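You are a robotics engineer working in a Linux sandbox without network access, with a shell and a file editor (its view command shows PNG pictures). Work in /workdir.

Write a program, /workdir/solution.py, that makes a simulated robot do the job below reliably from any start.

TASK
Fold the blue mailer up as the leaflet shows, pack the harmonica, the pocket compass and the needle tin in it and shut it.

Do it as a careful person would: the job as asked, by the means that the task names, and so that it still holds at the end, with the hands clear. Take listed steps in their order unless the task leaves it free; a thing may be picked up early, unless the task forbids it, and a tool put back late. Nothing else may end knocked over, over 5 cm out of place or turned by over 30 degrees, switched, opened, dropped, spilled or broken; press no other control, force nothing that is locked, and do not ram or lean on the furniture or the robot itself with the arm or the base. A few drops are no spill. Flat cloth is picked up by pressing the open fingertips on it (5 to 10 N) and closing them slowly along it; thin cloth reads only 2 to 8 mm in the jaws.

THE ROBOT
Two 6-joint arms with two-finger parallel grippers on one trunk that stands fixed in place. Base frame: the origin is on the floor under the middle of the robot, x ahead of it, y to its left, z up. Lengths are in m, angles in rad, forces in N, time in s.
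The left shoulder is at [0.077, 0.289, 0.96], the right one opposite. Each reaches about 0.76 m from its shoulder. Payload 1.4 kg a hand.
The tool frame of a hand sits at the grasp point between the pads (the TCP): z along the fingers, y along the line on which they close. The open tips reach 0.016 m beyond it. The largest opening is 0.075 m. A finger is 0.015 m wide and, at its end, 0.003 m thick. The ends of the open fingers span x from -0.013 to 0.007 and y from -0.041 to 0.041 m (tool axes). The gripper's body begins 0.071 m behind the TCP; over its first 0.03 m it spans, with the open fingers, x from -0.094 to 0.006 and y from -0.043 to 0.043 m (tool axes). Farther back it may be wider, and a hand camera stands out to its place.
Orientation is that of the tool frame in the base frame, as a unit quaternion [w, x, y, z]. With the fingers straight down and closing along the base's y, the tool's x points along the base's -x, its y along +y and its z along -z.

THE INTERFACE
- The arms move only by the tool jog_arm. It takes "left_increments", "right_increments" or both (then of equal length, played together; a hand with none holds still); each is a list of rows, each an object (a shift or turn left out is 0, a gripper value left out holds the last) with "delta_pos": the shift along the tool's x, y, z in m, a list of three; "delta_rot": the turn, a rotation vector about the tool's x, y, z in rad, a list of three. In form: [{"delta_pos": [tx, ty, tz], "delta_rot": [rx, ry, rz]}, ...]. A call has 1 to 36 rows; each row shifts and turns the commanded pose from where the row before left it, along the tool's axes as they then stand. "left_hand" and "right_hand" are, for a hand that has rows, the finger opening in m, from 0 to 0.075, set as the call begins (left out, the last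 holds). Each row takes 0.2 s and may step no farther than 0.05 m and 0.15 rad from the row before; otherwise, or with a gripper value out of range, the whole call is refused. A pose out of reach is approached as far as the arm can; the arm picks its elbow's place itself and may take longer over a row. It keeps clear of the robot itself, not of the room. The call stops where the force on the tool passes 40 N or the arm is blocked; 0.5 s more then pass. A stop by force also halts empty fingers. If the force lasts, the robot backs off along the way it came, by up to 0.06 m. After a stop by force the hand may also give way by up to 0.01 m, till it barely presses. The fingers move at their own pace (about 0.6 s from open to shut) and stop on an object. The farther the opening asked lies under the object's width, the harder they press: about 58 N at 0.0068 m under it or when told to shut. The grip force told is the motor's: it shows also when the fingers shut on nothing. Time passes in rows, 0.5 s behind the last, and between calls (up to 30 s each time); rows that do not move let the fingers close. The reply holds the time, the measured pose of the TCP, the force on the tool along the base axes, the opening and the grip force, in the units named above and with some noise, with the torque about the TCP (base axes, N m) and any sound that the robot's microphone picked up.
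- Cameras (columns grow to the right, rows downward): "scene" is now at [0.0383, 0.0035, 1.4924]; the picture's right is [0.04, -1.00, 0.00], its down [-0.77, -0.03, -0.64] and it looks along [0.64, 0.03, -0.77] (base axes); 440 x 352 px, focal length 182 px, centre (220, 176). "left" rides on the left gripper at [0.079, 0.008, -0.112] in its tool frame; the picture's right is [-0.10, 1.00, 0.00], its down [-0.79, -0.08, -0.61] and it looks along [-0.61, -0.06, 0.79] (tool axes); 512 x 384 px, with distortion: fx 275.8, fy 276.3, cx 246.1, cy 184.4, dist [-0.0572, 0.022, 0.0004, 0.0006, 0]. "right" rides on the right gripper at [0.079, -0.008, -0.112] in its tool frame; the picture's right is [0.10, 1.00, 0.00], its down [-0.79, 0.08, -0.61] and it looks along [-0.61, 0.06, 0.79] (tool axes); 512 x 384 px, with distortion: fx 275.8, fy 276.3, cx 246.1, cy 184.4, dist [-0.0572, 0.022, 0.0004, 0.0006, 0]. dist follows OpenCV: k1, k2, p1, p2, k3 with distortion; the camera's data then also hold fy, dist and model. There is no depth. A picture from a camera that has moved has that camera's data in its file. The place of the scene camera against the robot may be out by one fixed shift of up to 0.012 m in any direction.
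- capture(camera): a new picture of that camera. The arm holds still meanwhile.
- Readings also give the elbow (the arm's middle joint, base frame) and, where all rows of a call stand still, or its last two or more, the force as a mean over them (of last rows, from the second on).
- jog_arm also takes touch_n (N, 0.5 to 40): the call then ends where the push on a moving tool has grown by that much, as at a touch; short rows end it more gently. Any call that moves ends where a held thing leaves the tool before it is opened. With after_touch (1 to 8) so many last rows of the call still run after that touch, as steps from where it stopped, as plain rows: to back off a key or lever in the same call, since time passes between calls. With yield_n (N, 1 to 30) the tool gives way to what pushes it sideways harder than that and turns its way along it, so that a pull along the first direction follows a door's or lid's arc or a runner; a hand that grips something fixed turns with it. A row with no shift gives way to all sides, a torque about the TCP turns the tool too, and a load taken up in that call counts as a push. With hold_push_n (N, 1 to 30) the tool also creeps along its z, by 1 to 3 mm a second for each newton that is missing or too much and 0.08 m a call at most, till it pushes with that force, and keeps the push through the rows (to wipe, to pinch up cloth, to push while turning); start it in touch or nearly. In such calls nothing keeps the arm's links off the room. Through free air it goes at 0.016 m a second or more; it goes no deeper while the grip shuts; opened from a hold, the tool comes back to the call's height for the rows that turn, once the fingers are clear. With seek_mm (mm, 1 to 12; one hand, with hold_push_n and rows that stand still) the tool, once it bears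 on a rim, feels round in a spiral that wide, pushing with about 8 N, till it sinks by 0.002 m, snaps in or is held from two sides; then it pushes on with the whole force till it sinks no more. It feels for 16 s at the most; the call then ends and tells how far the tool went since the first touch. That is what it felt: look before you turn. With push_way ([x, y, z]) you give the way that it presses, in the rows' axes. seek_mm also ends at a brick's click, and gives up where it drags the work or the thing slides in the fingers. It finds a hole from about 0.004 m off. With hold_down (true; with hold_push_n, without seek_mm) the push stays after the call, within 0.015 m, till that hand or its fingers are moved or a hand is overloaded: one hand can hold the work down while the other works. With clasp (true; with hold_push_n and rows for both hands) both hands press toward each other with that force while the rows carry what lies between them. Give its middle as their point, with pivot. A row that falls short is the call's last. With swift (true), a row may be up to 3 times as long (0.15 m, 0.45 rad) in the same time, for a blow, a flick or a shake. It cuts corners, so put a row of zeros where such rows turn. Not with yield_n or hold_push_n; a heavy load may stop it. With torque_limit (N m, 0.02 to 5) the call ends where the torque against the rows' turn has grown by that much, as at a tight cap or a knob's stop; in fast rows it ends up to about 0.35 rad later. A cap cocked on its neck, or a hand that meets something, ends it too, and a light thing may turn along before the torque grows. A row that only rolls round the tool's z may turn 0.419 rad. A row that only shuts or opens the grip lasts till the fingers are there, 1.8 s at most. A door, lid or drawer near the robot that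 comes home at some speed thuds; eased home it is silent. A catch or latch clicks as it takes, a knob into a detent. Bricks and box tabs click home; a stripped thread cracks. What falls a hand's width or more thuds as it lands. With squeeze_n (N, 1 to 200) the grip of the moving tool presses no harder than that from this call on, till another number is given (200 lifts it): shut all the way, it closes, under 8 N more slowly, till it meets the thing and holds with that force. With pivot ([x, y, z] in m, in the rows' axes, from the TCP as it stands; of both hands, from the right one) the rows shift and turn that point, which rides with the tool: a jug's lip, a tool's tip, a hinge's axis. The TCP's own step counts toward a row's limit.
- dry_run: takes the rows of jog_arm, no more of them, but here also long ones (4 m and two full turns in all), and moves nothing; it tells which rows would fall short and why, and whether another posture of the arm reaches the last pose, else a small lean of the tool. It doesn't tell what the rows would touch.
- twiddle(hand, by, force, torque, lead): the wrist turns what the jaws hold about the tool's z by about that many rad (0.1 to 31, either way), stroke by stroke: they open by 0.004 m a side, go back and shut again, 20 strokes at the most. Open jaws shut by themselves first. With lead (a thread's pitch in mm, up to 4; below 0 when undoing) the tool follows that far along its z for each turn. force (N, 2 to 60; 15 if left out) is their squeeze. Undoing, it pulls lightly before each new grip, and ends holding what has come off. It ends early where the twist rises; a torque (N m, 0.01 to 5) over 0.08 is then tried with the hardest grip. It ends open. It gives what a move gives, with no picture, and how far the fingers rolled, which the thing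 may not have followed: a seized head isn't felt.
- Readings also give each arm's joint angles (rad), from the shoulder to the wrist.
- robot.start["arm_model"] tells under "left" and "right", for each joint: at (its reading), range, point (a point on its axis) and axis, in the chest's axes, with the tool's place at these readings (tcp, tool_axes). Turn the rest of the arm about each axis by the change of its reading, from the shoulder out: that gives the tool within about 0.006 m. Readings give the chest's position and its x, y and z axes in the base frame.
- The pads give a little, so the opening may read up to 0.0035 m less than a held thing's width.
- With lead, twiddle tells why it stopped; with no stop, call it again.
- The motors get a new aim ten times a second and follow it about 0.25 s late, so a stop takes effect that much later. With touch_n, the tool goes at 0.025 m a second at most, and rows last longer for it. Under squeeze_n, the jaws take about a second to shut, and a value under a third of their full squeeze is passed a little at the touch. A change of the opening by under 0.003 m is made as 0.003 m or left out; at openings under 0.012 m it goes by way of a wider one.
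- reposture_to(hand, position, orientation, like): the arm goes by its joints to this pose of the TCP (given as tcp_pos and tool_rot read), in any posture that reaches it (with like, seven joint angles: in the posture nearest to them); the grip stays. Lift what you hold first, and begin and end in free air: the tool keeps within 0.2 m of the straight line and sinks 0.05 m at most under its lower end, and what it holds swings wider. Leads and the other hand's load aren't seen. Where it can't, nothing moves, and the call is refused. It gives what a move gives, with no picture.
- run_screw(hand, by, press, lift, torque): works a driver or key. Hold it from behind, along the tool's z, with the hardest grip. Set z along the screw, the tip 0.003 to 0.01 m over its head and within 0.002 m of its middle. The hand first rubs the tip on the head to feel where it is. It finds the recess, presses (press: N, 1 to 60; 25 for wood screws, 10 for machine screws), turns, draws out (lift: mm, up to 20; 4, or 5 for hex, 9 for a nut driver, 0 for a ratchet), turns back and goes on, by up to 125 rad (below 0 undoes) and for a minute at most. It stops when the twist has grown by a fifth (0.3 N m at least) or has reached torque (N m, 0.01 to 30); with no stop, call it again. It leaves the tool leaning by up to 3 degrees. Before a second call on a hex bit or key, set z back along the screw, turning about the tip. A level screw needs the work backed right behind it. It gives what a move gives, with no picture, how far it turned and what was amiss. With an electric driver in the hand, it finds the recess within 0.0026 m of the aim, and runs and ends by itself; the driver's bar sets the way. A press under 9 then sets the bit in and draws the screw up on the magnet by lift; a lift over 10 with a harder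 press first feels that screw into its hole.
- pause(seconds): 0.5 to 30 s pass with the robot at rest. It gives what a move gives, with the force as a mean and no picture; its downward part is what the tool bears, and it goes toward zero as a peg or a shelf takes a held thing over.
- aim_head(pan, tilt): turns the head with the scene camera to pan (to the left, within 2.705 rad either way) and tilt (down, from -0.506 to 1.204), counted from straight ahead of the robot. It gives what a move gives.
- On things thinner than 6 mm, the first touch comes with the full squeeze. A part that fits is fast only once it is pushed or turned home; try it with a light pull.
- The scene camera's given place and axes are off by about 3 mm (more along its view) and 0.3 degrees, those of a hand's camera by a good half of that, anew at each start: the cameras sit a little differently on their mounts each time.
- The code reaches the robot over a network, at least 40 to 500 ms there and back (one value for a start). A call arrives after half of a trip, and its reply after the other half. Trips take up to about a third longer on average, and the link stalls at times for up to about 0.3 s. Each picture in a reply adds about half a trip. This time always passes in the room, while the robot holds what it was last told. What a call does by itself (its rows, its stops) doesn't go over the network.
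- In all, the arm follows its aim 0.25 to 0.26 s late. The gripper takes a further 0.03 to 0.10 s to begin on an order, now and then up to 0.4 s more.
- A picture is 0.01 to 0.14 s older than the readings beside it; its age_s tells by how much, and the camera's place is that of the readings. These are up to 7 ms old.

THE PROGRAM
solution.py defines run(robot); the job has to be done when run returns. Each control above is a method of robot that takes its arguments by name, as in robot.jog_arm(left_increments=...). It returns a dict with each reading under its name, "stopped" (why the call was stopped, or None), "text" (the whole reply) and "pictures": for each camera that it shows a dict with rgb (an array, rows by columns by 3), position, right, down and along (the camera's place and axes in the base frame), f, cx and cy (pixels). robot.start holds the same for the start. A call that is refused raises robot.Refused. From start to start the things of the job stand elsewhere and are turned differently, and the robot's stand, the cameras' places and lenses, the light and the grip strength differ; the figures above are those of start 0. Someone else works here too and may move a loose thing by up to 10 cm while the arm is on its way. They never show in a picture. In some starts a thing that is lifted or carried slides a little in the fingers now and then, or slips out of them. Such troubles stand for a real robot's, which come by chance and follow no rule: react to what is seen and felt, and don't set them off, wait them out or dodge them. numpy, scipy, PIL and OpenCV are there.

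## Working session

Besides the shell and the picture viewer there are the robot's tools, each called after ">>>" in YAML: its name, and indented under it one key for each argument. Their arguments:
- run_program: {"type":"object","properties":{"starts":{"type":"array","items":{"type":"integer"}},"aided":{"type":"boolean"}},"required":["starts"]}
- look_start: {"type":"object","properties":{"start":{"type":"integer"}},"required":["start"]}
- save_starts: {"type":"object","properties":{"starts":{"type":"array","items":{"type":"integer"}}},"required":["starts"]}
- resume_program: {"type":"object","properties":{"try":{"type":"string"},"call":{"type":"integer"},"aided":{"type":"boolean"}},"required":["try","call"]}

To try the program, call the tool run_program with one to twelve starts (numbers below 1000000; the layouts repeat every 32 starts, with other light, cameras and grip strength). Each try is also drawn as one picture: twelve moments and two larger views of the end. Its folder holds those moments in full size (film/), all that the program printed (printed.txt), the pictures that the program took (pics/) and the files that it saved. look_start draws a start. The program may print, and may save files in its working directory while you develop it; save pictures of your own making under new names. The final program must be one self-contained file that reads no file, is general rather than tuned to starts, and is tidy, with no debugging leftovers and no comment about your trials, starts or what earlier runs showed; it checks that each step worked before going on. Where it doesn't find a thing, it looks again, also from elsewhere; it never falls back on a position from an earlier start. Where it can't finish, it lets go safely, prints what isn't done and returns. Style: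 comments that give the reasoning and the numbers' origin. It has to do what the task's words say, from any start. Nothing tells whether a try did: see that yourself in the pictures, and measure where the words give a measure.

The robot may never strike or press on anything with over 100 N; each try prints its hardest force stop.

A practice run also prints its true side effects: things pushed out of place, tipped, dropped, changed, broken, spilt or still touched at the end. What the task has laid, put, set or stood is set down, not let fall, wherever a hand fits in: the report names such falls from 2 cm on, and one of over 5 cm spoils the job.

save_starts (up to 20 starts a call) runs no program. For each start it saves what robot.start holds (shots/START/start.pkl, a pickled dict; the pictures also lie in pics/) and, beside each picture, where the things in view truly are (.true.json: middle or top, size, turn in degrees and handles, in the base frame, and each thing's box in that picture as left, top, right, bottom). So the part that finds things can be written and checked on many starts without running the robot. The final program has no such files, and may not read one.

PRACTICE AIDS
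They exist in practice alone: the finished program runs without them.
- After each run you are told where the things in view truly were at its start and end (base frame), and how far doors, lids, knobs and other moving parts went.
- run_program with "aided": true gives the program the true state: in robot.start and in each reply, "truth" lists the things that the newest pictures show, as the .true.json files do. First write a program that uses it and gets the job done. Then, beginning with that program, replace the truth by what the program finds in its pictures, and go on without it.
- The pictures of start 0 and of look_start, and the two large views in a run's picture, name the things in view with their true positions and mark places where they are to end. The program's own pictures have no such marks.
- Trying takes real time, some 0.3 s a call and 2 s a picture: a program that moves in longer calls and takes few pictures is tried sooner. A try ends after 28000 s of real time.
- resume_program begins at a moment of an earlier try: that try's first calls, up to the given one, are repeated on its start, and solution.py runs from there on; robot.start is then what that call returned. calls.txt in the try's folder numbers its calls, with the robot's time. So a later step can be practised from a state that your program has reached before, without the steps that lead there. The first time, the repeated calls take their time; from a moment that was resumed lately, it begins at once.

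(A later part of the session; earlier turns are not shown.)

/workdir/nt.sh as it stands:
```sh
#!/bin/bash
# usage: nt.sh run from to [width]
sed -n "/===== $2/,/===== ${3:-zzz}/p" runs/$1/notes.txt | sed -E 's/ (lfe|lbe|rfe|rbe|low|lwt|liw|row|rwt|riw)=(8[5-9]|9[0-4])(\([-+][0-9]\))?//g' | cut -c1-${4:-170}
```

```bash
cd /workdir; ./nt.sh 076_start33 shut | head -52; ./nt.sh 076_start38 shut | head -52
```

```text
1095 ===== shut
1101 M close_lid<shut err 3 -1 -0.4 (prior 19 -6 2.0) fw=90 bw=90 l=-8(+3) tf=50 llw=102(+14) rlw=102(-10) misfit 0.11
1104 M close_lid<shut err 2 -1 -0.4 (prior 19 -6 2.0) fw=90 bw=90 l=-8 tf=50(-6) llw=102(+8) rlw=102(-10) misfit 0.11
1111   w 0 fw=90 bw=90 l=-5 tf=64 llw=102 rlw=102 box [-2.  0.] 0.0 | at [ 33  16 184] push [-0.7 -0.  -0.7] lag [ 2 -1  7]
1113   w 2 fw=90 bw=91 l=-2 tf=64 llw=102 rlw=102 box [-2.  0.] 0.0 | at [ 25  16 182] push [-1.3 -0.   0.4] lag [ 4 -1  5]
1115   w 4 fw=90 bw=91 l=0 tf=64 llw=102 rlw=102 box [-2.  0.] 0.0 | at [ 20  16 181] push [-1.5 -0.   1.3] lag [ 6 -1  2]
1117   w 6 fw=90 bw=91 l=2 tf=67 llw=102 rlw=102 box [-2.  0.] 0.0 | at [ 15  16 178] push [-1.5  0.   1.1] lag [ 7 -1  1]
1119   w 8 fw=90 bw=91 l=3 tf=75 llw=102 rlw=102 box [-2.  0.] 0.0 | at [ 12  16 173] push [-1.   0.   0.7] lag [ 6 -1  1]
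1121   w 10 fw=90 bw=91 l=3 tf=82 llw=102 rlw=102 box [-2.  0.] 0.0 | at [ 11  16 169] push [-0.5 -0.   0.5] lag [ 5 -1 -1]
1123   w 12 fw=90 bw=91 l=4 tf=92 llw=102 rlw=102 box [-2.  0.] 0.0 | at [ 10  16 163] push [ 0.1 -0.   0.1] lag [ 3 -1 -2]
1125   w 14 fw=90 bw=91 l=5 tf=104 llw=102 rlw=102 box [-2.  0.] 0.0 | at [  9  16 156] push [ 0.5 -0.  -0.6] lag [ 1 -1 -2]
1127   w 16 fw=90 bw=91 l=6 tf=113 llw=102 rlw=102 box [-2.  0.] 0.0 | at [ 10  16 151] push [ 0.8  0.  -1.3] lag [ 0 -1  0]
1129   w 40 fw=90 bw=90 l=14 tf=115 llw=102 rlw=102 box [-2.  0.] 0.0 | at [  1  16 144] push [-0.2  0.  -1. ] lag [12 -1 -1]
1131   w 0 fw=90 bw=90 l=18 tf=115 llw=102 rlw=102 box [-2.  0.] 0.0 | at [ -5  16 140] push [ 0.7  0.  -2. ] lag [11 -1 -1]
1133   w 2 fw=90 bw=90 l=27 tf=115 llw=102 rlw=102 box [-2.  0.] 0.0 | at [-15  16 131] push [ 1.6  0.  -3.1] lag [14 -1  2]
1135   w 4 fw=90 bw=90 l=25 tf=115 llw=102 rlw=102 box [14.  1.] 0.0 | at [ -4  17 125] push [ 3.1  0.  -3. ] lag [-4 -2  2]
1137   w 6 fw=90 bw=91 l=26 tf=115 llw=102 rlw=102 box [14.  1.] 0.0 | at [ -6  17 123] push [ 2.2 -0.  -1.3] lag [-8 -2 -2]
1139   w 8 fw=90 bw=91 l=30 tf=115 llw=102 rlw=102 box [14.  1.] 0.0 | at [-12  17 118] push [ 1.1  0.  -0.5] lag [-8 -2 -3]
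1141   w 10 fw=90 bw=91 l=37 tf=113 llw=102 rlw=102 box [13.  1.] 0.0 | at [-19  17 110] push [ 0.   0.  -0.3] lag [-7 -2 -3]
1143   w 12 fw=90 bw=91 l=44 tf=108 llw=102 rlw=102 box [13.  1.] 0.0 | at [-25  17 104] push [-0.7 -0.  -0.5] lag [-2 -2 -1]
1146 M close_lid<shut err -1 2 0.1 (prior -13 -1 3.6) fw=90 bw=91 l=44 tf=108 llw=102(+10) rlw=102(-24) misfit 0.10
1149 M close_lid<shut err 0 2 0.3 (prior -13 -1 3.6) fw=90 bw=91 l=44 tf=108(-4) llw=102(+10) rlw=102(-10) misfit 0.09
1151   w 0 fw=90 bw=91 l=44 tf=110 llw=102 rlw=102 box [ 8. -3.] 0.0 | at [-29  13 105] push [-0.9 -0.  -0.6] lag [ 2  2 -2]
1153   w 1 fw=90 bw=91 l=44 tf=110 llw=102 rlw=102 box [ 8. -3.] 0.0 | at [-29  12 104] push [ 0.   0.  -2.1] lag [ 2  3 -2]
1155   w 2 fw=90 bw=91 l=51 tf=108 llw=102 rlw=102 box [ 8. -3.] 0.0 | at [-34  13  95] push [ 1.1  0.  -3.7] lag [6 2 4]
1157   w 3 fw=90 bw=91 l=53 tf=108 llw=102 rlw=102 box [ 9. -4.] 0.0 | at [-33  13  93] push [ 1.6  0.  -3.2] lag [4 2 3]
1159   w 4 fw=90 bw=91 l=54 tf=108 llw=102 rlw=102 box [11. -4.] 0.0 | at [-32  14  91] push [ 1.7  0.  -2.4] lag [2 1 2]
1161   w 5 fw=90 bw=91 l=55 tf=108 llw=102 rlw=102 box [11. -4.] 0.0 | at [-32  14  89] push [ 1.5 -0.  -1.6] lag [1 1 2]
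1163   w 6 fw=90 bw=91 l=56 tf=108 llw=102 rlw=102 box [11. -4.] 0.0 | at [-33  13  87] push [ 1.1 -0.  -0.8] lag [0 2 1]
1165   w 7 fw=90 bw=91 l=57 tf=108 llw=102 rlw=101 box [11. -4.] 0.0 | at [-33  13  85] push [ 1.  -0.  -0.5] lag [0 2 0]
1167   w 8 fw=90 bw=91 l=59 tf=108 llw=102 rlw=101 box [11. -4.] 0.0 | at [-34  13  83] push [ 1.1  0.  -0.6] lag [ 0  2 -1]
1169   w 9 fw=90 bw=91 l=60 tf=108 llw=102 rlw=101 box [12. -3.] 0.0 | at [-33  13  82] push [ 1.4  0.  -1.1] lag [-1  2 -3]
1171   w 10 fw=90 bw=91 l=62 tf=107 llw=102 rlw=101 box [15. -3.] 0.0 | at [-32  13  79] push [ 2.2  0.  -2.5] lag [-3  2 -3]
1173   w 11 fw=90 bw=91 l=64 tf=106 llw=102 rlw=101 box [15. -3.] 0.0 | at [-32  14  76] push [ 2.5  0.  -3.3] lag [-3  1 -3]
1175   w 0 fw=90 bw=91 l=71 tf=104 llw=102 rlw=101 box [16. -3.] 0.0 | at [-33  14  67] push [ 2.9 -0.  -3.8] lag [-2  1 -3]
1177   w 2 fw=90 bw=91 l=71 tf=105 llw=102 rlw=101 box [19. -4.] 0.0 | at [-29  15  66] push [ 3.4  0.  -4.4] lag [-6  0 -6]
1179   w 48 fw=89 bw=91 l=67 tf=104 llw=102 rlw=101 box [19. -4.] 0.0 | at [12 13 91] push [ 3.  -0.  -5.3] lag [-13   2  -6]
1181   w 54 fw=89 bw=91 l=70 tf=104 llw=101 rlw=101 box [15. -3.] 0.0 | at [ 4 12 89] push [-0.6  0.  -2.8] lag [-6  3 -4]
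1183   w 66 fw=89 bw=91 l=72 tf=103 llw=101 rlw=101 box [ 9. -3.] 0.0 | at [-2 12 86] push [-1.4 -0.  -2.7] lag [0 3 0]
1185   w 0 fw=89 bw=91 l=88 tf=92 llw=101 rlw=101 box [-2.  3.] 0.0 | at [-20  18  68] push [-1.4 -0.  -4.3] lag [15 -3 11]
1187   w 2 fw=89 bw=91 l=89 tf=91 llw=101 rlw=101 box [-2.  3.] 0.0 | at [-19  18  68] push [-0.9  0.  -1.7] lag [13 -3  6]
1189   w 4 fw=89 bw=91 l=92 tf=88 llw=101 rlw=101 box [-2.  3.] 0.0 | at [-17  17  65] push [ 0.4 -0.  -1.3] lag [11 -2  4]
1191   w 6 fw=89 bw=91 l=92 tf=88 llw=101 rlw=101 box [ 5. -0.] 0.0 | at [-7 13 65] push [ 1.8 -0.  -1.6] lag [ 1  2 -2]
1193   w 8 fw=89 bw=91 l=92 tf=88 llw=101 rlw=101 box [ 6. -0.] 0.0 | at [-6 13 64] push [ 2.7 -0.  -3. ] lag [ 1  2 -3]
1201 M hold<press_lid err 1 1 0.3 (prior -6 1 -0.7) fw=89 bw=91 l=92(+3) tf=88(-5) llw=101(+10) rlw=101(-9) misfit 0.04
1207    lid height 63.0
1211 M check<shut err 1 -1 0.3 (prior 1 1 0.3) fw=89 bw=91 l=92(+19) tf=88(-15) llw=101(+10) rlw=101(-10) misfit 0.04
1211 == checkpoint shut t None
1256 ===== shut
1262 M close_lid<shut err 1 2 0.1 (prior 1 -1 1.0) fw=90 bw=91 l=-8(+3) tf=48 llw=93(+11) rlw=103(-6) misfit 0.11
1265 M close_lid<shut err 1 2 0.1 (prior 1 -1 1.0) fw=90 bw=91 l=-8(+3) tf=48 llw=93(+11) rlw=103(-6) misfit 0.11
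1272   w 0 fw=90 bw=91 l=-5 tf=59 llw=93 rlw=103 box [-1. -2.] 0.0 | at [ 28  13 189] push [-0.6  0.  -0.7] lag [ 3  2 -1]
1274   w 2 fw=90 bw=91 l=-4 tf=64 llw=93 rlw=103 box [-1. -2.] 0.0 | at [ 24  13 186] push [-0.6  0.  -1.9] lag [ 3  2 -1]
1276   w 4 fw=90 bw=91 l=-4 tf=73 llw=93 rlw=103 box [-1. -2.] 0.0 | at [ 20  13 180] push [-0.2  0.  -2.9] lag [2 2 0]
1278   w 6 fw=90 bw=91 l=-4 tf=77 llw=93 rlw=103 box [-1. -2.] 0.0 | at [ 19  14 177] push [ 0.5 -0.  -2.9] lag [ 0  2 -2]
1280   w 8 fw=90 bw=91 l=-4 tf=86 llw=93 rlw=103 box [-1. -2.] 0.0 | at [ 19  14 171] push [ 1.   0.  -3.3] lag [-2  1 -1]
1282   w 10 fw=90 bw=91 l=-4 tf=94 llw=93 rlw=103 box [-1. -2.] 0.0 | at [ 18  14 166] push [ 1.3  0.  -3.5] lag [-4  1 -2]
1284   w 12 fw=90 bw=91 l=-4 tf=101 llw=93 rlw=103 box [-1. -2.] 0.0 | at [ 18  14 160] push [ 1.5  0.  -3.7] lag [-7  2 -4]
1286   w 14 fw=90 bw=91 l=-3 tf=112 llw=93 rlw=103 box [-1. -2.] 0.0 | at [ 18  14 153] push [ 1.6 -0.  -4.4] lag [-8  1 -3]
1288   w 40 fw=90 bw=90 l=0 tf=114 llw=93 rlw=103 box [-1. -2.] 0.0 | at [ 13  13 150] push [-0.2  0.  -1. ] lag [ 0  2 -7]
1290   w 0 fw=90 bw=90 l=11 tf=115 llw=93 rlw=103 box [-1. -2.] 0.0 | at [ -1  14 141] push [-0.2  0.  -3.2] lag [ 7  1 -2]
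1292   w 2 fw=90 bw=91 l=15 tf=115 llw=93 rlw=103 box [-1. -2.] 0.0 | at [ -8  14 136] push [ 0.5 -0.  -4.4] lag [ 7  1 -3]
1294   w 4 fw=90 bw=91 l=22 tf=115 llw=93 rlw=103 box [-1. -2.] 0.0 | at [-15  15 129] push [ 1.8  0.  -5.8] lag [ 7  0 -2]
1296   w 6 fw=90 bw=91 l=26 tf=115 llw=93 rlw=103 box [ 7. -2.] 0.0 | at [-16  15 122] push [ 3.2 -0.  -6.1] lag [ 2  0 -1]
1298   w 8 fw=90 bw=91 l=29 tf=115 llw=93 rlw=103 box [ 9. -2.] 0.0 | at [-13  15 118] push [ 3.8  0.  -5.7] lag [-6  0 -5]
1300   w 10 fw=90 bw=91 l=35 tf=115 llw=93 rlw=103 box [11. -2.] 0.0 | at [-17  15 111] push [ 3.7  0.  -5.7] lag [-7  0 -6]
1302   w 12 fw=90 bw=91 l=38 tf=115 llw=93 rlw=103 box [11. -2.] 0.0 | at [-20  15 107] push [ 3.3  0.  -6.1] lag [-7  0 -6]
1305 M close_lid<shut err 1 2 -0.8 (prior -11 2 1.1) fw=90 bw=91 l=38 tf=115(-5) llw=93(+10) rlw=103(-10) misfit 0.09
1307   w 0 fw=90 bw=91 l=46 tf=115 llw=93 rlw=103 box [12. -1.] 0.0 | at [-24  17  98] push [ 2.7 -0.  -6.6] lag [-3 -2  3]
1309   w 1 fw=90 bw=91 l=46 tf=114 llw=93 rlw=103 box [12. -1.] 0.0 | at [-25  17  97] push [ 1.3  0.  -4.4] lag [-2 -2  4]
1311   w 2 fw=90 bw=91 l=44 tf=112 llw=93 rlw=103 box [11. -1.] 0.0 | at [-26  16 101] push [-0.1  0.  -2. ] lag [-3 -1 -2]
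1313   w 3 fw=90 bw=91 l=46 tf=110 llw=93 rlw=103 box [11. -1.] 0.0 | at [-28  16  99] push [-0.2  0.  -2.3] lag [-2 -1 -2]
1315   w 4 fw=90 bw=91 l=49 tf=108 llw=93 rlw=103 box [11. -1.] 0.0 | at [-30  16  96] push [ 0.  0. -3.] lag [-1 -1 -3]
1317   w 5 fw=90 bw=91 l=54 tf=105 llw=93 rlw=103 box [11. -1.] 0.0 | at [-34  16  91] push [ 0.6 -0.  -4.1] lag [ 2 -1 -1]
1319   w 6 fw=90 bw=91 l=56 tf=104 llw=93 rlw=103 box [11. -1.] 0.0 | at [-35  17  88] push [ 1.5 -0.  -5. ] lag [ 2 -2 -1]
1321   w 7 fw=90 bw=91 l=56 tf=104 llw=93 rlw=103 box [11. -1.] 0.0 | at [-34  17  87] push [ 2.6 -0.  -6.1] lag [ 1 -2 -3]
1323   w 8 fw=91 bw=91 l=56 tf=105 llw=93 rlw=103 box [11. -1.] 0.0 | at [-34  17  86] push [ 2.9 -0.  -7.2] lag [ 0 -2 -6]
1325   w 9 fw=91 bw=91 l=56 tf=105 llw=93 rlw=103 box [11. -1.] 0.0 | at [-34  16  85] push [ 2.4  0.  -8.2] lag [ 0 -1 -7]
1327   w 10 fw=91 bw=91 l=56 tf=105 llw=93 rlw=103 box [11. -1.] 0.0 | at [-34  17  83] push [ 1.6  0.  -9.7] lag [-1 -2 -8]
1329   w 11 fw=90 bw=91 l=68 tf=105 llw=93 rlw=103 box [17. -1.] 0.0 | at [-29  16  80] push [  1.4   0.  -10.5] lag [-6 -1 -9]
1330    >> 1552.0 stopped in row 1 (left hand): the held thing left the tool; the commanded pose is now the measured one
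1333   w 0 fw=89 bw=91 l=91 tf=89 llw=93 rlw=103 box [8. 5.] 0.0 | at [-51  27  44] push [  2.3  -0.  -10.3] lag [ 15 -12  20]
1335   w 2 fw=89 bw=91 l=91 tf=89 llw=93 rlw=103 box [8. 5.] 0.0 | at [-50  24  43] push [-1.2 -0.  -1.6] lag [13 -9 18]
1337   w 48 fw=89 bw=91 l=91 tf=89 llw=93 rlw=103 box [10.  4.] 0.0 | at [-3  7 86] push [-4.3  0.   5.4] lag [0 8 1]
1339   w 54 fw=89 bw=91 l=91 tf=89 llw=93 rlw=103 box [10.  4.] 0.0 | at [-11   9  90] push [-4.3  0.   5.4] lag [ 8  6 -2]
1341   w 66 fw=89 bw=91 l=91 tf=89 llw=93 rlw=103 box [10.  4.] 0.0 | at [-7 12 87] push [-1.8  0.   2.3] lag [5 3 0]
1343   w 0 fw=89 bw=91 l=91 tf=89 llw=93 rlw=103 box [10.  4.] 0.0 | at [-13  15  77] push [-1.3  0.  -0.3] lag [9 0 4]
1345   w 2 fw=89 bw=91 l=91 tf=89 llw=93 rlw=103 box [10.  4.] 0.0 | at [-9 12 75] push [-0.3 -0.  -0.3] lag [3 3 0]
1347   w 4 fw=89 bw=91 l=91 tf=89 llw=93 rlw=103 box [10.  4.] 0.0 | at [-6 11 70] push [ 0.4 -0.  -0.8] lag [ 0  4 -1]
1349   w 6 fw=89 bw=91 l=91 tf=89 llw=93 rlw=103 box [10.  4.] 0.0 | at [-5 12 64] push [ 0.7 -0.  -1.3] lag [-1  3 -1]
1351   w 8 fw=89 bw=91 l=91 tf=89 llw=93 rlw=103 box [10.  4.] 0.0 | at [-4 12 63] push [ 0.8 -0.  -1.6] lag [-2  3 -2]
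1358 M hold<press_lid err 1 3 0.7 (prior -10 -4 2.2) fw=89 bw=91 l=91 tf=88(-4) llw=93(+10) rlw=103(-10) misfit 0.04
1365    lid height 60.7
1369 M check<shut err 0 1 0.6 (prior 1 3 0.7) fw=89 bw=91 l=92(+3) tf=88(-5) llw=93(+10) rlw=103(-10) misfit 0.02
1369 == checkpoint shut t None
```

```bash
cd /workdir && ls && ls dev && wc -l dev/* && cat mk.sh nt.sh
```

```text
__pycache__
cal1.py
cal2.py
cal3.py
cal4.py
det.py
det2.py
dev
flat1.py
flat2.py
fm.sh
geo.py
inb.py
inh.py
it1.py
it2.py
it3.py
kin.py
kp.py
last.sh
lib.py
look58.py
m1.py
m2.py
mk.sh
mock.py
mont.py
nt.sh
off.py
old
p1.py
p2.py
p3.py
p4.py
p5.py
pics
plan.py
r1.py
reach.py
rect.py
room.py
runs
shots
slot.py
solution.py
start0
sv.py
t1.py
t2.py
tab.py
top.py
v
wing.py
a_base.py
b_arm.py
c_box.py
d_see.py
e1.py
e2.py
e3.py
e4.py
f_room.py
log.py
m_work.py
n_pack.py
o_place.py
p_fold.py
q_job.py
x_util.py
   134 dev/a_base.py
   281 dev/b_arm.py
   116 dev/c_box.py
   330 dev/d_see.py
    12 dev/e1.py
    10 dev/e2.py
     6 dev/e3.py
    13 dev/e4.py
   160 dev/f_room.py
    73 dev/log.py
   199 dev/m_work.py
   210 dev/n_pack.py
   110 dev/o_place.py
   377 dev/p_fold.py
   172 dev/q_job.py
    94 dev/x_util.py
  2297 total
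#!/bin/bash
# usage: mk.sh experiment [state file]
cd /workdir; (cat dev/[a-w]_*.py dev/x_util.py dev/$1.py; echo "RESUME = '$(cat ${2:-/dev/null})'"; cat dev/log.py) > solution.py; python3 -m py_compile solution.py; [ -n "$2" ] && echo "resume $(dirname $2) call $(cut -d' ' -f1 $2)"
#!/bin/bash
# usage: nt.sh run from to [width]
sed -n "/===== $2/,/===== ${3:-zzz}/p" runs/$1/notes.txt | sed -E 's/ (lfe|lbe|rfe|rbe|low|lwt|liw|row|rwt|riw)=(8[5-9]|9[0-4])(\([-+][0-9]\))?//g' | cut -c1-${4:-170}
```

```bash
cd /workdir && cat dev/a_base.py dev/b_arm.py
```

```text
import contextlib
import copy
import functools
import re

import numpy as np
import cv2
from scipy.ndimage import map_coordinates
from scipy.spatial import cKDTree
from scipy.spatial.transform import Rotation

MM = 0.001
DEG = np.pi / 180
UP = np.array([0.0, 0.0, 1.0])
DOWN = np.diag([-1.0, 1.0, -1.0])   # fingers down, the hand's camera toward the robot
TABLE = 0.74


class Trouble(Exception):
    """A step has failed."""


def turn(axis, angle):
    """Rotation matrix about a unit axis (Rodrigues)."""
    x, y, z = axis
    k = np.array([[0, -z, y], [z, 0, -x], [-y, x, 0]])
    return np.eye(3) + np.sin(angle) * k + (1 - np.cos(angle)) * k @ k


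def rot_x(deg):
    return turn((1, 0, 0), deg * DEG)


def rot_y(deg):
    return turn((0, 1, 0), deg * DEG)


def rot_z(deg):
    return turn((0, 0, 1), deg * DEG)


def rot_of(vec):
    angle = np.linalg.norm(vec)
    return turn(vec / angle, angle) if angle > 1e-12 else np.eye(3)


def vec_of(rot):
    if np.trace(rot) > 2.9999:
        return np.array([rot[2, 1] - rot[1, 2], rot[0, 2] - rot[2, 0], rot[1, 0] - rot[0, 1]]) / 2
    return cv2.Rodrigues(np.ascontiguousarray(rot))[0].ravel()


def rot_of_quat(q):
    return Rotation.from_quat([q[1], q[2], q[3], q[0]]).as_matrix()


def unit(v):
    v = np.asarray(v, float)
    return v / np.linalg.norm(v, axis=-1, keepdims=True)


def six(v):
    return np.r_[v, np.zeros(6 - len(v))]


def wrap(deg):
    return (deg + 180) % 360 - 180


def cross(a, b):
    return a[..., [1, 2, 0]] * b[..., [2, 0, 1]] - a[..., [2, 0, 1]] * b[..., [1, 2, 0]]


class Chain:
    """Kinematics of one arm from robot.start['arm_model']."""
    MOVING = [0, 1, 3, 4, 5, 6]   # the third of the seven listed joints has no range

    def __init__(self, start, hand):
        model = start['arm_model'][hand]
        chest = np.array(start['chest position'])
        self.at = np.array(model['at'])[self.MOVING]
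        self.low, self.high = np.array(model['range'])[self.MOVING].T
        self.point = np.array(model['point'])[self.MOVING] + chest
        self.axis = unit(np.array(model['axis'])[self.MOVING])
        self.tcp = np.array(model['tcp']) + chest
        self.rot = Rotation.from_matrix(np.array(model['tool_axes']).T).as_matrix()

    def corrected(self, error):
        """The same arm with its joints' zeros off by error[:6], its foot shifted by error[6:9] and tilted by the rest."""
        twin, tilt, foot = copy.copy(self), rot_of(error[9:]), self.point[0]
        twin.at = self.at - error[:6]
        twin.point, twin.tcp = ((p - foot) @ tilt.T + foot + error[6:9] for p in (self.point, self.tcp))
        twin.axis, twin.rot = self.axis @ tilt.T, tilt @ self.rot
        return twin

    def links(self, q):
        rot, shift, points, axes = np.eye(3), np.zeros(3), [], []
        for point, axis, angle in zip(self.point, self.axis, q - self.at):
            points.append(rot @ point + shift)
            axes.append(rot @ axis)
            step = turn(axis, angle)
            shift = shift + rot @ (point - step @ point)
            rot = rot @ step
        return rot @ self.tcp + shift, rot @ self.rot, np.array(points), np.array(axes)

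    def pose(self, q):
        return self.links(q)[:2]

    def jacobian(self, q, tip=np.zeros(3)):
        """How a point of the tool shifts, and the tool turns, with each joint."""
        pos, rot, points, axes = self.links(q)
        return np.vstack([cross(axes, pos + rot @ tip - points).T, axes.T])

    def solve(self, pos, rot, q, margin=0.0, rounds=30):
        """Joint angles for a pose, from q on, and the miss in m (a turn counts 0.2 m a rad)."""
        for _ in range(rounds):
            p, r, points, axes = self.links(q)
            miss = np.r_[pos - p, 0.2 * vec_of(rot @ r.T)]
            if np.linalg.norm(miss) < 5e-5:
                break
            jac = np.vstack([cross(axes, p - points).T, 0.2 * axes.T])
            step = np.linalg.solve(jac.T @ jac + 5e-5 * np.eye(6), jac.T @ miss)
            step *= min(1.0, 0.5 / np.abs(step).max())
            q = np.clip(q + step, self.low + margin, self.high - margin)
        return q, np.linalg.norm(miss)

    def posture(self, pos, rot, margin=0.0):
        """As solve, but from scratch: elbow up, the arm turned toward where the wrist has to be."""
        wrist = pos + rot @ np.array([-0.044, 0.0, -0.166]) - self.point[0]
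        q = np.array([np.arctan2(wrist[1], wrist[0]) * self.axis[0, 2], 0.6, 1.7, 0.7, np.pi / 2, 0.0])
        _, r, _, axes = self.links(q)
        spin = vec_of(rot @ r.T)
        q[5] = np.clip(spin @ axes[5], self.low[5], self.high[5])
        return self.solve(pos, rot, q, margin)


@functools.lru_cache(64)
def hand_balls(opening, side):
    """The hand as balls (x, y, z, radius in m, tool axes): fingers, slide, motors, camera on its rod."""
    balls = []
    for y in (-1, 1):
        for x, z, r in ((1, 11, 3), (-2, 2, 5), (-12, -6, 4), (-2, -12, 7), (-24, -17, 6), (-4, -28, 9), (-20, -32, 9),
                        (-38, -33, 8), (-5, -48, 11), (-28, -50, 11), (-50, -50, 11), (-70, -54, 11), (-85, -58, 10)):
            balls.append((x, y * (opening / MM / 2 + r * 0.9), z, r))
        balls.append((-4, y * (opening / MM / 2 + 19), -59, 9))
        balls += [(x, 32 * y, -76, 15) for x in (-16, -44, -72)]
    balls += [(-12, 0, -76, 16), (-76, 0, -76, 16)] + [(-44, 0, z, 32) for z in (-95, -125, -155, -185)]
    balls += [(x, 6 * side, -122, 8) for x in (0, 20, 40, 60)] + [(89, 9 * side, -125, 23)]
    return np.array(balls) * MM


def room_between(a, b):
    return (np.linalg.norm(a[:, None, :3] - b[None, :, :3], axis=2) - a[:, None, 3] - b[None, :, 3]).min()


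class Arm:
    """One arm: what it reads, what it was told, and how both differ from where it truly is."""
    STIFFNESS = np.array([80.0, 80.0, 80.0, 10.0, 10.0, 10.0])      # N m / rad
    FRICTION = np.array([0.25, 1.25, 0.7, 0.6, 0.6, 0.55]) * DEG
    load = np.zeros((0, 4))   # what the hand carries, as balls
    PLAY = np.array([0.13, 0.05, 0.0, 0.02, 0.05, 0.08]) * DEG

    def __init__(self, start, hand):
        self.hand = hand
        self.side = 1 if hand == 'left' else -1
        self.nominal = Chain(start, hand)
        self.correct(np.zeros(12))
        self.q_told = np.array(start[hand + '_joint angles'])[Chain.MOVING]
        self.read(start)
        self.band = np.array([-self.FRICTION, self.FRICTION])
        self.opening = self.gap
        self.anchor()
        self.relax()

    def correct(self, error):
        self.error, self.chain = error, self.nominal.corrected(error)

    def angles(self, pos, rot, near):
        """The links' angles from a pose as read: each trails its motor by the gear's play."""
        q = self.nominal.solve(pos, rot, near, rounds=4)[0]
        return q - self.PLAY * np.tanh((self.q_told - q) / (0.1 * DEG))

    def read(self, reply):
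        q = np.array(reply[self.hand + '_joint angles'])[Chain.MOVING]
        self.read_pos = np.array(reply[self.hand + '_tcp_pos'])
        self.read_rot = rot_of_quat(reply[self.hand + '_tool_rot'])
        self.q = self.angles(self.read_pos, self.read_rot, q)
        self.gap = reply[self.hand + '_finger_gap']
        self.force = np.array(reply[self.hand + '_ft_force'])
        self.grip = reply[self.hand + '_gripper_force']

    def anchor(self):
        """At the start and after a stop, the commanded pose is the measured one."""
        self.told = self.read_pos.copy(), self.read_rot.copy()
        self.q_told = self.q.copy()

    def relax(self):
        """Aim at where the arm is, and push no more."""
        self.q_aim = self.q.copy()
        self.lead = np.zeros(6)
        self.push = np.zeros(6)
        self.tip = np.zeros(3)

    def pose(self, q=None, tip=np.zeros(3)):
        pos, rot = self.chain.pose(self.q if q is None else q)
        return pos + rot @ tip, rot

    def lag(self):
        """Shift and turn that would take the working point from where it is to where it is aimed."""
        (pos, rot), (aim_pos, aim_rot) = self.pose(tip=self.tip), self.pose(self.q_aim, self.tip)
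        return np.r_[aim_pos - pos, vec_of(aim_rot @ rot.T)]

    def lacking(self, *ways):
        """The further push along these ways (unit shifts or turns) that would make up the lag along them."""
        ways = np.array([np.r_[way, np.zeros(6 - len(way))] for way in ways])
        jac = ways @ self.chain.jacobian(self.q, self.tip)
        return np.linalg.solve(jac / self.STIFFNESS @ jac.T, ways @ self.lag())

    def balls(self, q=None, opening=None, loaded=True):
        """The hand, wrist and forearm as balls in the base frame."""
        pos, rot, points, _ = self.chain.links(self.q_aim if q is None else q)
        hand = np.vstack([hand_balls(self.opening if opening is None else opening, self.side), self.load[:None if loaded else 0]])
        hand[:, :3] = hand[:, :3] @ rot.T + pos
        links = [np.r_[points[4], 0.036], np.r_[points[3], 0.042]]
        links += [np.r_[points[3] + s * (points[2] - points[3]), 0.045] for s in (0.25, 0.5)]
        return np.vstack([hand, links])

    def posture(self, pos, rot, tip=np.zeros(3), near=None):
        """Joint readings that put a point of the tool at a true pose."""
        tcp = pos - rot @ tip
        q, miss = self.chain.posture(tcp, rot) if near is None else self.chain.solve(tcp, rot, near)
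        if miss > 2 * MM:
            raise Trouble('the %s hand cannot reach %s (%.0f mm)' % (self.hand, np.round(pos, 3), miss / MM))
        return q

    def reaches(self, pos, rot, tip=(0, 0, 0)):
        """The posture for a pose in a list, or an empty list where it is out of reach or within 3 degrees of a limit."""
        q, miss = self.chain.posture(pos - rot @ np.array(tip) * MM, rot, margin=3 * DEG)
        return [q] if miss < MM else []

    def between(self, postures):
        """Postures from one to the next, a row apart (well under a row's 0.05 m and 0.15 rad)."""
        path = []
        for a, b in zip(postures, postures[1:]):
            speeds = np.array([self.chain.jacobian(a + s * (b - a)) @ (b - a) for s in (0, 0.5, 1)])
            rows = max(np.linalg.norm(speeds[:, :3], axis=1).max() / 0.03, np.linalg.norm(speeds[:, 3:], axis=1).max() / 0.11)
            path += list(np.linspace(a, b, int(rows) + 2)[1:])
        return path

    def learn(self, before):
        """A joint that has just slid in free air rests at the edge of its friction: note how far that lags."""
        moved, lag = self.q - before, self.wanted() - self.q
        for j in np.nonzero(np.abs(moved) > 0.12 * DEG)[0]:
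            self.band[int(moved[j] > 0), j] = lag[j]
        half = np.clip((self.band[1] - self.band[0]) / 2, 0.5 * self.FRICTION, 2 * self.FRICTION)
        self.band = self.band.mean(0) + np.array([-half, half])

    def wanted(self):
        torque = self.chain.jacobian(self.q_aim, self.tip).T @ self.push
        return np.clip(self.q_aim + self.lead + torque / self.STIFFNESS, self.chain.low + 0.01, self.chain.high - 0.01)

    def row(self):
        self.q_told = self.wanted()
        pos, rot = self.nominal.pose(self.q_told)
        old_pos, old_rot = self.told
        shift, spin = old_rot.T @ (pos - old_pos), vec_of(old_rot.T @ rot)
        part = min(1.0, 0.049 / max(np.linalg.norm(shift), 1e-9), 0.148 / max(np.linalg.norm(spin), 1e-9))
        shift, spin = shift * part, spin * part
        self.told = old_pos + old_rot @ shift, old_rot @ rot_of(spin)
        return {'delta_pos': shift.tolist(), 'delta_rot': spin.tolist()}

    def step(self, q, push, tip):
        self.lead = np.clip(self.lead + 6 * (q - self.q_aim), *self.band)
        self.q_aim, self.push, self.tip = q, push, tip
        return self.row()


class Way:
    """A path for a point of the tool (mm, tool axes), with the push (N, N m) that it is to exert on the way."""

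    def __init__(self, arm, tip=(0, 0, 0), speed=0.03):
        self.arm, self.speed = arm, speed
        self.tip = np.array(tip) * MM
        self.q, self.push = arm.q_aim, arm.push
        self.pos, self.rot = arm.pose(self.q, self.tip)
        self.steps = []

    def to(self, pos=None, rot=None, push=None, speed=None, rows=1):
        pos = self.pos if pos is None else np.asarray(pos, float)
        rot = self.rot if rot is None else rot
        push = self.push if push is None else np.r_[push, np.zeros(6 - len(push))]
        speed = speed or self.speed
        spin = vec_of(self.rot.T @ rot)
        n = int(np.ceil(max(rows, np.linalg.norm(pos - self.pos) / speed, np.linalg.norm(spin) / min(0.11, 10 * speed))))
        for s in np.arange(1, n + 1) / n:
            self.q = self.arm.posture(self.pos + s * (pos - self.pos), self.rot @ rot_of(s * spin), self.tip, self.q)
            self.steps.append((self.q, self.push + s * (push - self.push), self.tip))
        self.pos, self.rot, self.push = pos, rot, push
        return self

    def stay(self, rows):
        self.steps += [(self.q, self.push, self.tip)] * rows
        return self

    def by(self, shift, **more):
        return self.to(self.pos + shift, **more)

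    def swing(self, pos, rot):
        return self.through([self.arm.posture(pos, rot, self.tip)])

    def through(self, postures):
        """Through free air by the joints, which can't run into a joint's limit on the way."""
        self.push = np.zeros(6)
        self.steps += [(q, self.push, self.tip) for q in self.arm.between([self.q, *postures])]
        self.q = postures[-1]
        self.pos, self.rot = self.arm.pose(self.q, self.tip)
        return self


class Body:
    def __init__(self, robot):
        self.robot = robot
        self.left, self.right = self.arms = Arm(robot.start, 'left'), Arm(robot.start, 'right')
        self.heard = ''

    def other(self, arm):
        return self.right if arm is self.left else self.left

    def send(self, rows, openings=None, **options):
        args = {arm.hand + '_increments': r for arm, r in rows.items()}
        for arm, opening in (openings or {}).items():
            args[arm.hand + '_hand'] = arm.opening = float(opening)
        reply = self.reply = self.robot.jog_arm(**args, **options)
        for arm in self.arms:
            arm.read(reply)
        self.heard += ' '.join(re.findall(r'heard: .*', reply['text']))
        for line in reply['text'].split('\n'):
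            if not line.startswith(('t:', 'left_', 'right_', 'chest', 'head', 'left joints', 'right joints', 'stops so far')):
                print('   >>', reply['t'], line)
        for arm in rows:
            off = np.linalg.norm(arm.told[0] - arm.read_pos) / MM, np.linalg.norm(vec_of(arm.told[1].T @ arm.read_rot)) / DEG
            if off[0] > 150 or off[1] > 22:
                print('   .. %s ahead %.0f mm %.0f deg' % (arm.hand, *off), np.round((arm.q_told - arm.q) / DEG))
        if 'out of reach' in reply['text']:
            for arm in rows:
                self.reset(arm, reply)
            raise Trouble('an arm could not follow its path')
        if reply['stopped']:
            for arm in self.arms:
                arm.anchor()
        return reply['stopped']

    def reset(self, arm, reply):
        """After a row has fallen short, the commanded pose is unknown: set it to the measured one."""
        pose = (reply[arm.hand + reading] for reading in ('_tcp_pos', '_tool_rot', '_joint angles'))
        with contextlib.suppress(self.robot.Refused):
            self.robot.reposture_to(hand=arm.hand, **dict(zip(('position', 'orientation', 'like'), pose)))
        arm.anchor()

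    def follow(self, *ways, openings=None, **options):
        """Play the ways together. One stop may be a mere jolt in the force reading: both arms then take up their
        aims again. A second one means that something is in the way."""
        count, first, jolts = max(len(way.steps) for way in ways), 0, 0
        while first < count:
            rows, least = {way.arm: [] for way in ways}, 1.0
            for i in range(first, min(first + 36, count)):
                for way in ways:
                    rows[way.arm].append(way.arm.step(*way.steps[min(i, len(way.steps) - 1)]))
                least = min(least, room_between(self.left.balls(), self.right.balls()))
            if least < 0.015:
                print('   !! hands near: %.0f mm' % (least / MM))
            if least < 0:
                raise Trouble('the hands would meet')
            stopped = self.send(rows, openings, **options)
            if not stopped:
                first, openings = first + 36, None
                continue
            # Card that shifts between the jaws is told as lost, too; that only counts for a thing that is carried.
            jolts += 1 if 'held thing' not in stopped else 2 if any(len(way.arm.load) for way in ways) else 0.3
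            if jolts > 1:
                for arm in self.arms:
                    arm.relax()
                raise Trouble(stopped)
            row = re.search(r'row (\d+)', stopped)
            first = min(count - 1, first + max(0, int(row.group(1)) - 2 if row else 0))
            for way in ways:
                way.arm.q_aim, way.arm.push, way.arm.tip = way.steps[min(first, len(way.steps) - 1)]
            self.send({arm: [arm.row() for _ in range(5)] for arm in self.arms})

    def rest(self, *arms, rows=1, opening=None, **options):
        ways = [Way(arm, arm.tip / MM).stay(rows) for arm in arms]
        self.follow(*ways, openings=None if opening is None else dict.fromkeys(arms, opening), **options)

    def settle(self, *arms, within=1.0 * MM, rounds=4):
        """In free air: nudge each joint across its friction until the hand is where it was aimed."""
        self.rest(*arms)
        for _ in range(rounds):
            before = {}
            for arm in arms:
                lag = arm.lag()
                if np.linalg.norm(lag[:3]) < within and np.linalg.norm(lag[3:]) < 1.2 * DEG:
                    continue
                miss, behind = arm.q_aim - arm.q, arm.wanted() - arm.q
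                lever = np.linalg.norm(arm.chain.jacobian(arm.q, arm.tip)[:3], axis=0) + 0.03
                for j in np.nonzero(np.abs(miss) * lever > 0.4 * within)[0]:
                    way = int(miss[j] > 0)
                    if (behind[j] - arm.band[way, j]) * miss[j] > 0:
                        arm.band[way, j] = behind[j]
                    arm.lead[j] = arm.band[way, j]
                before[arm] = arm.q
            if not before:
                break
            self.rest(*before, rows=2)
            for arm, q in before.items():
                arm.learn(q)
```

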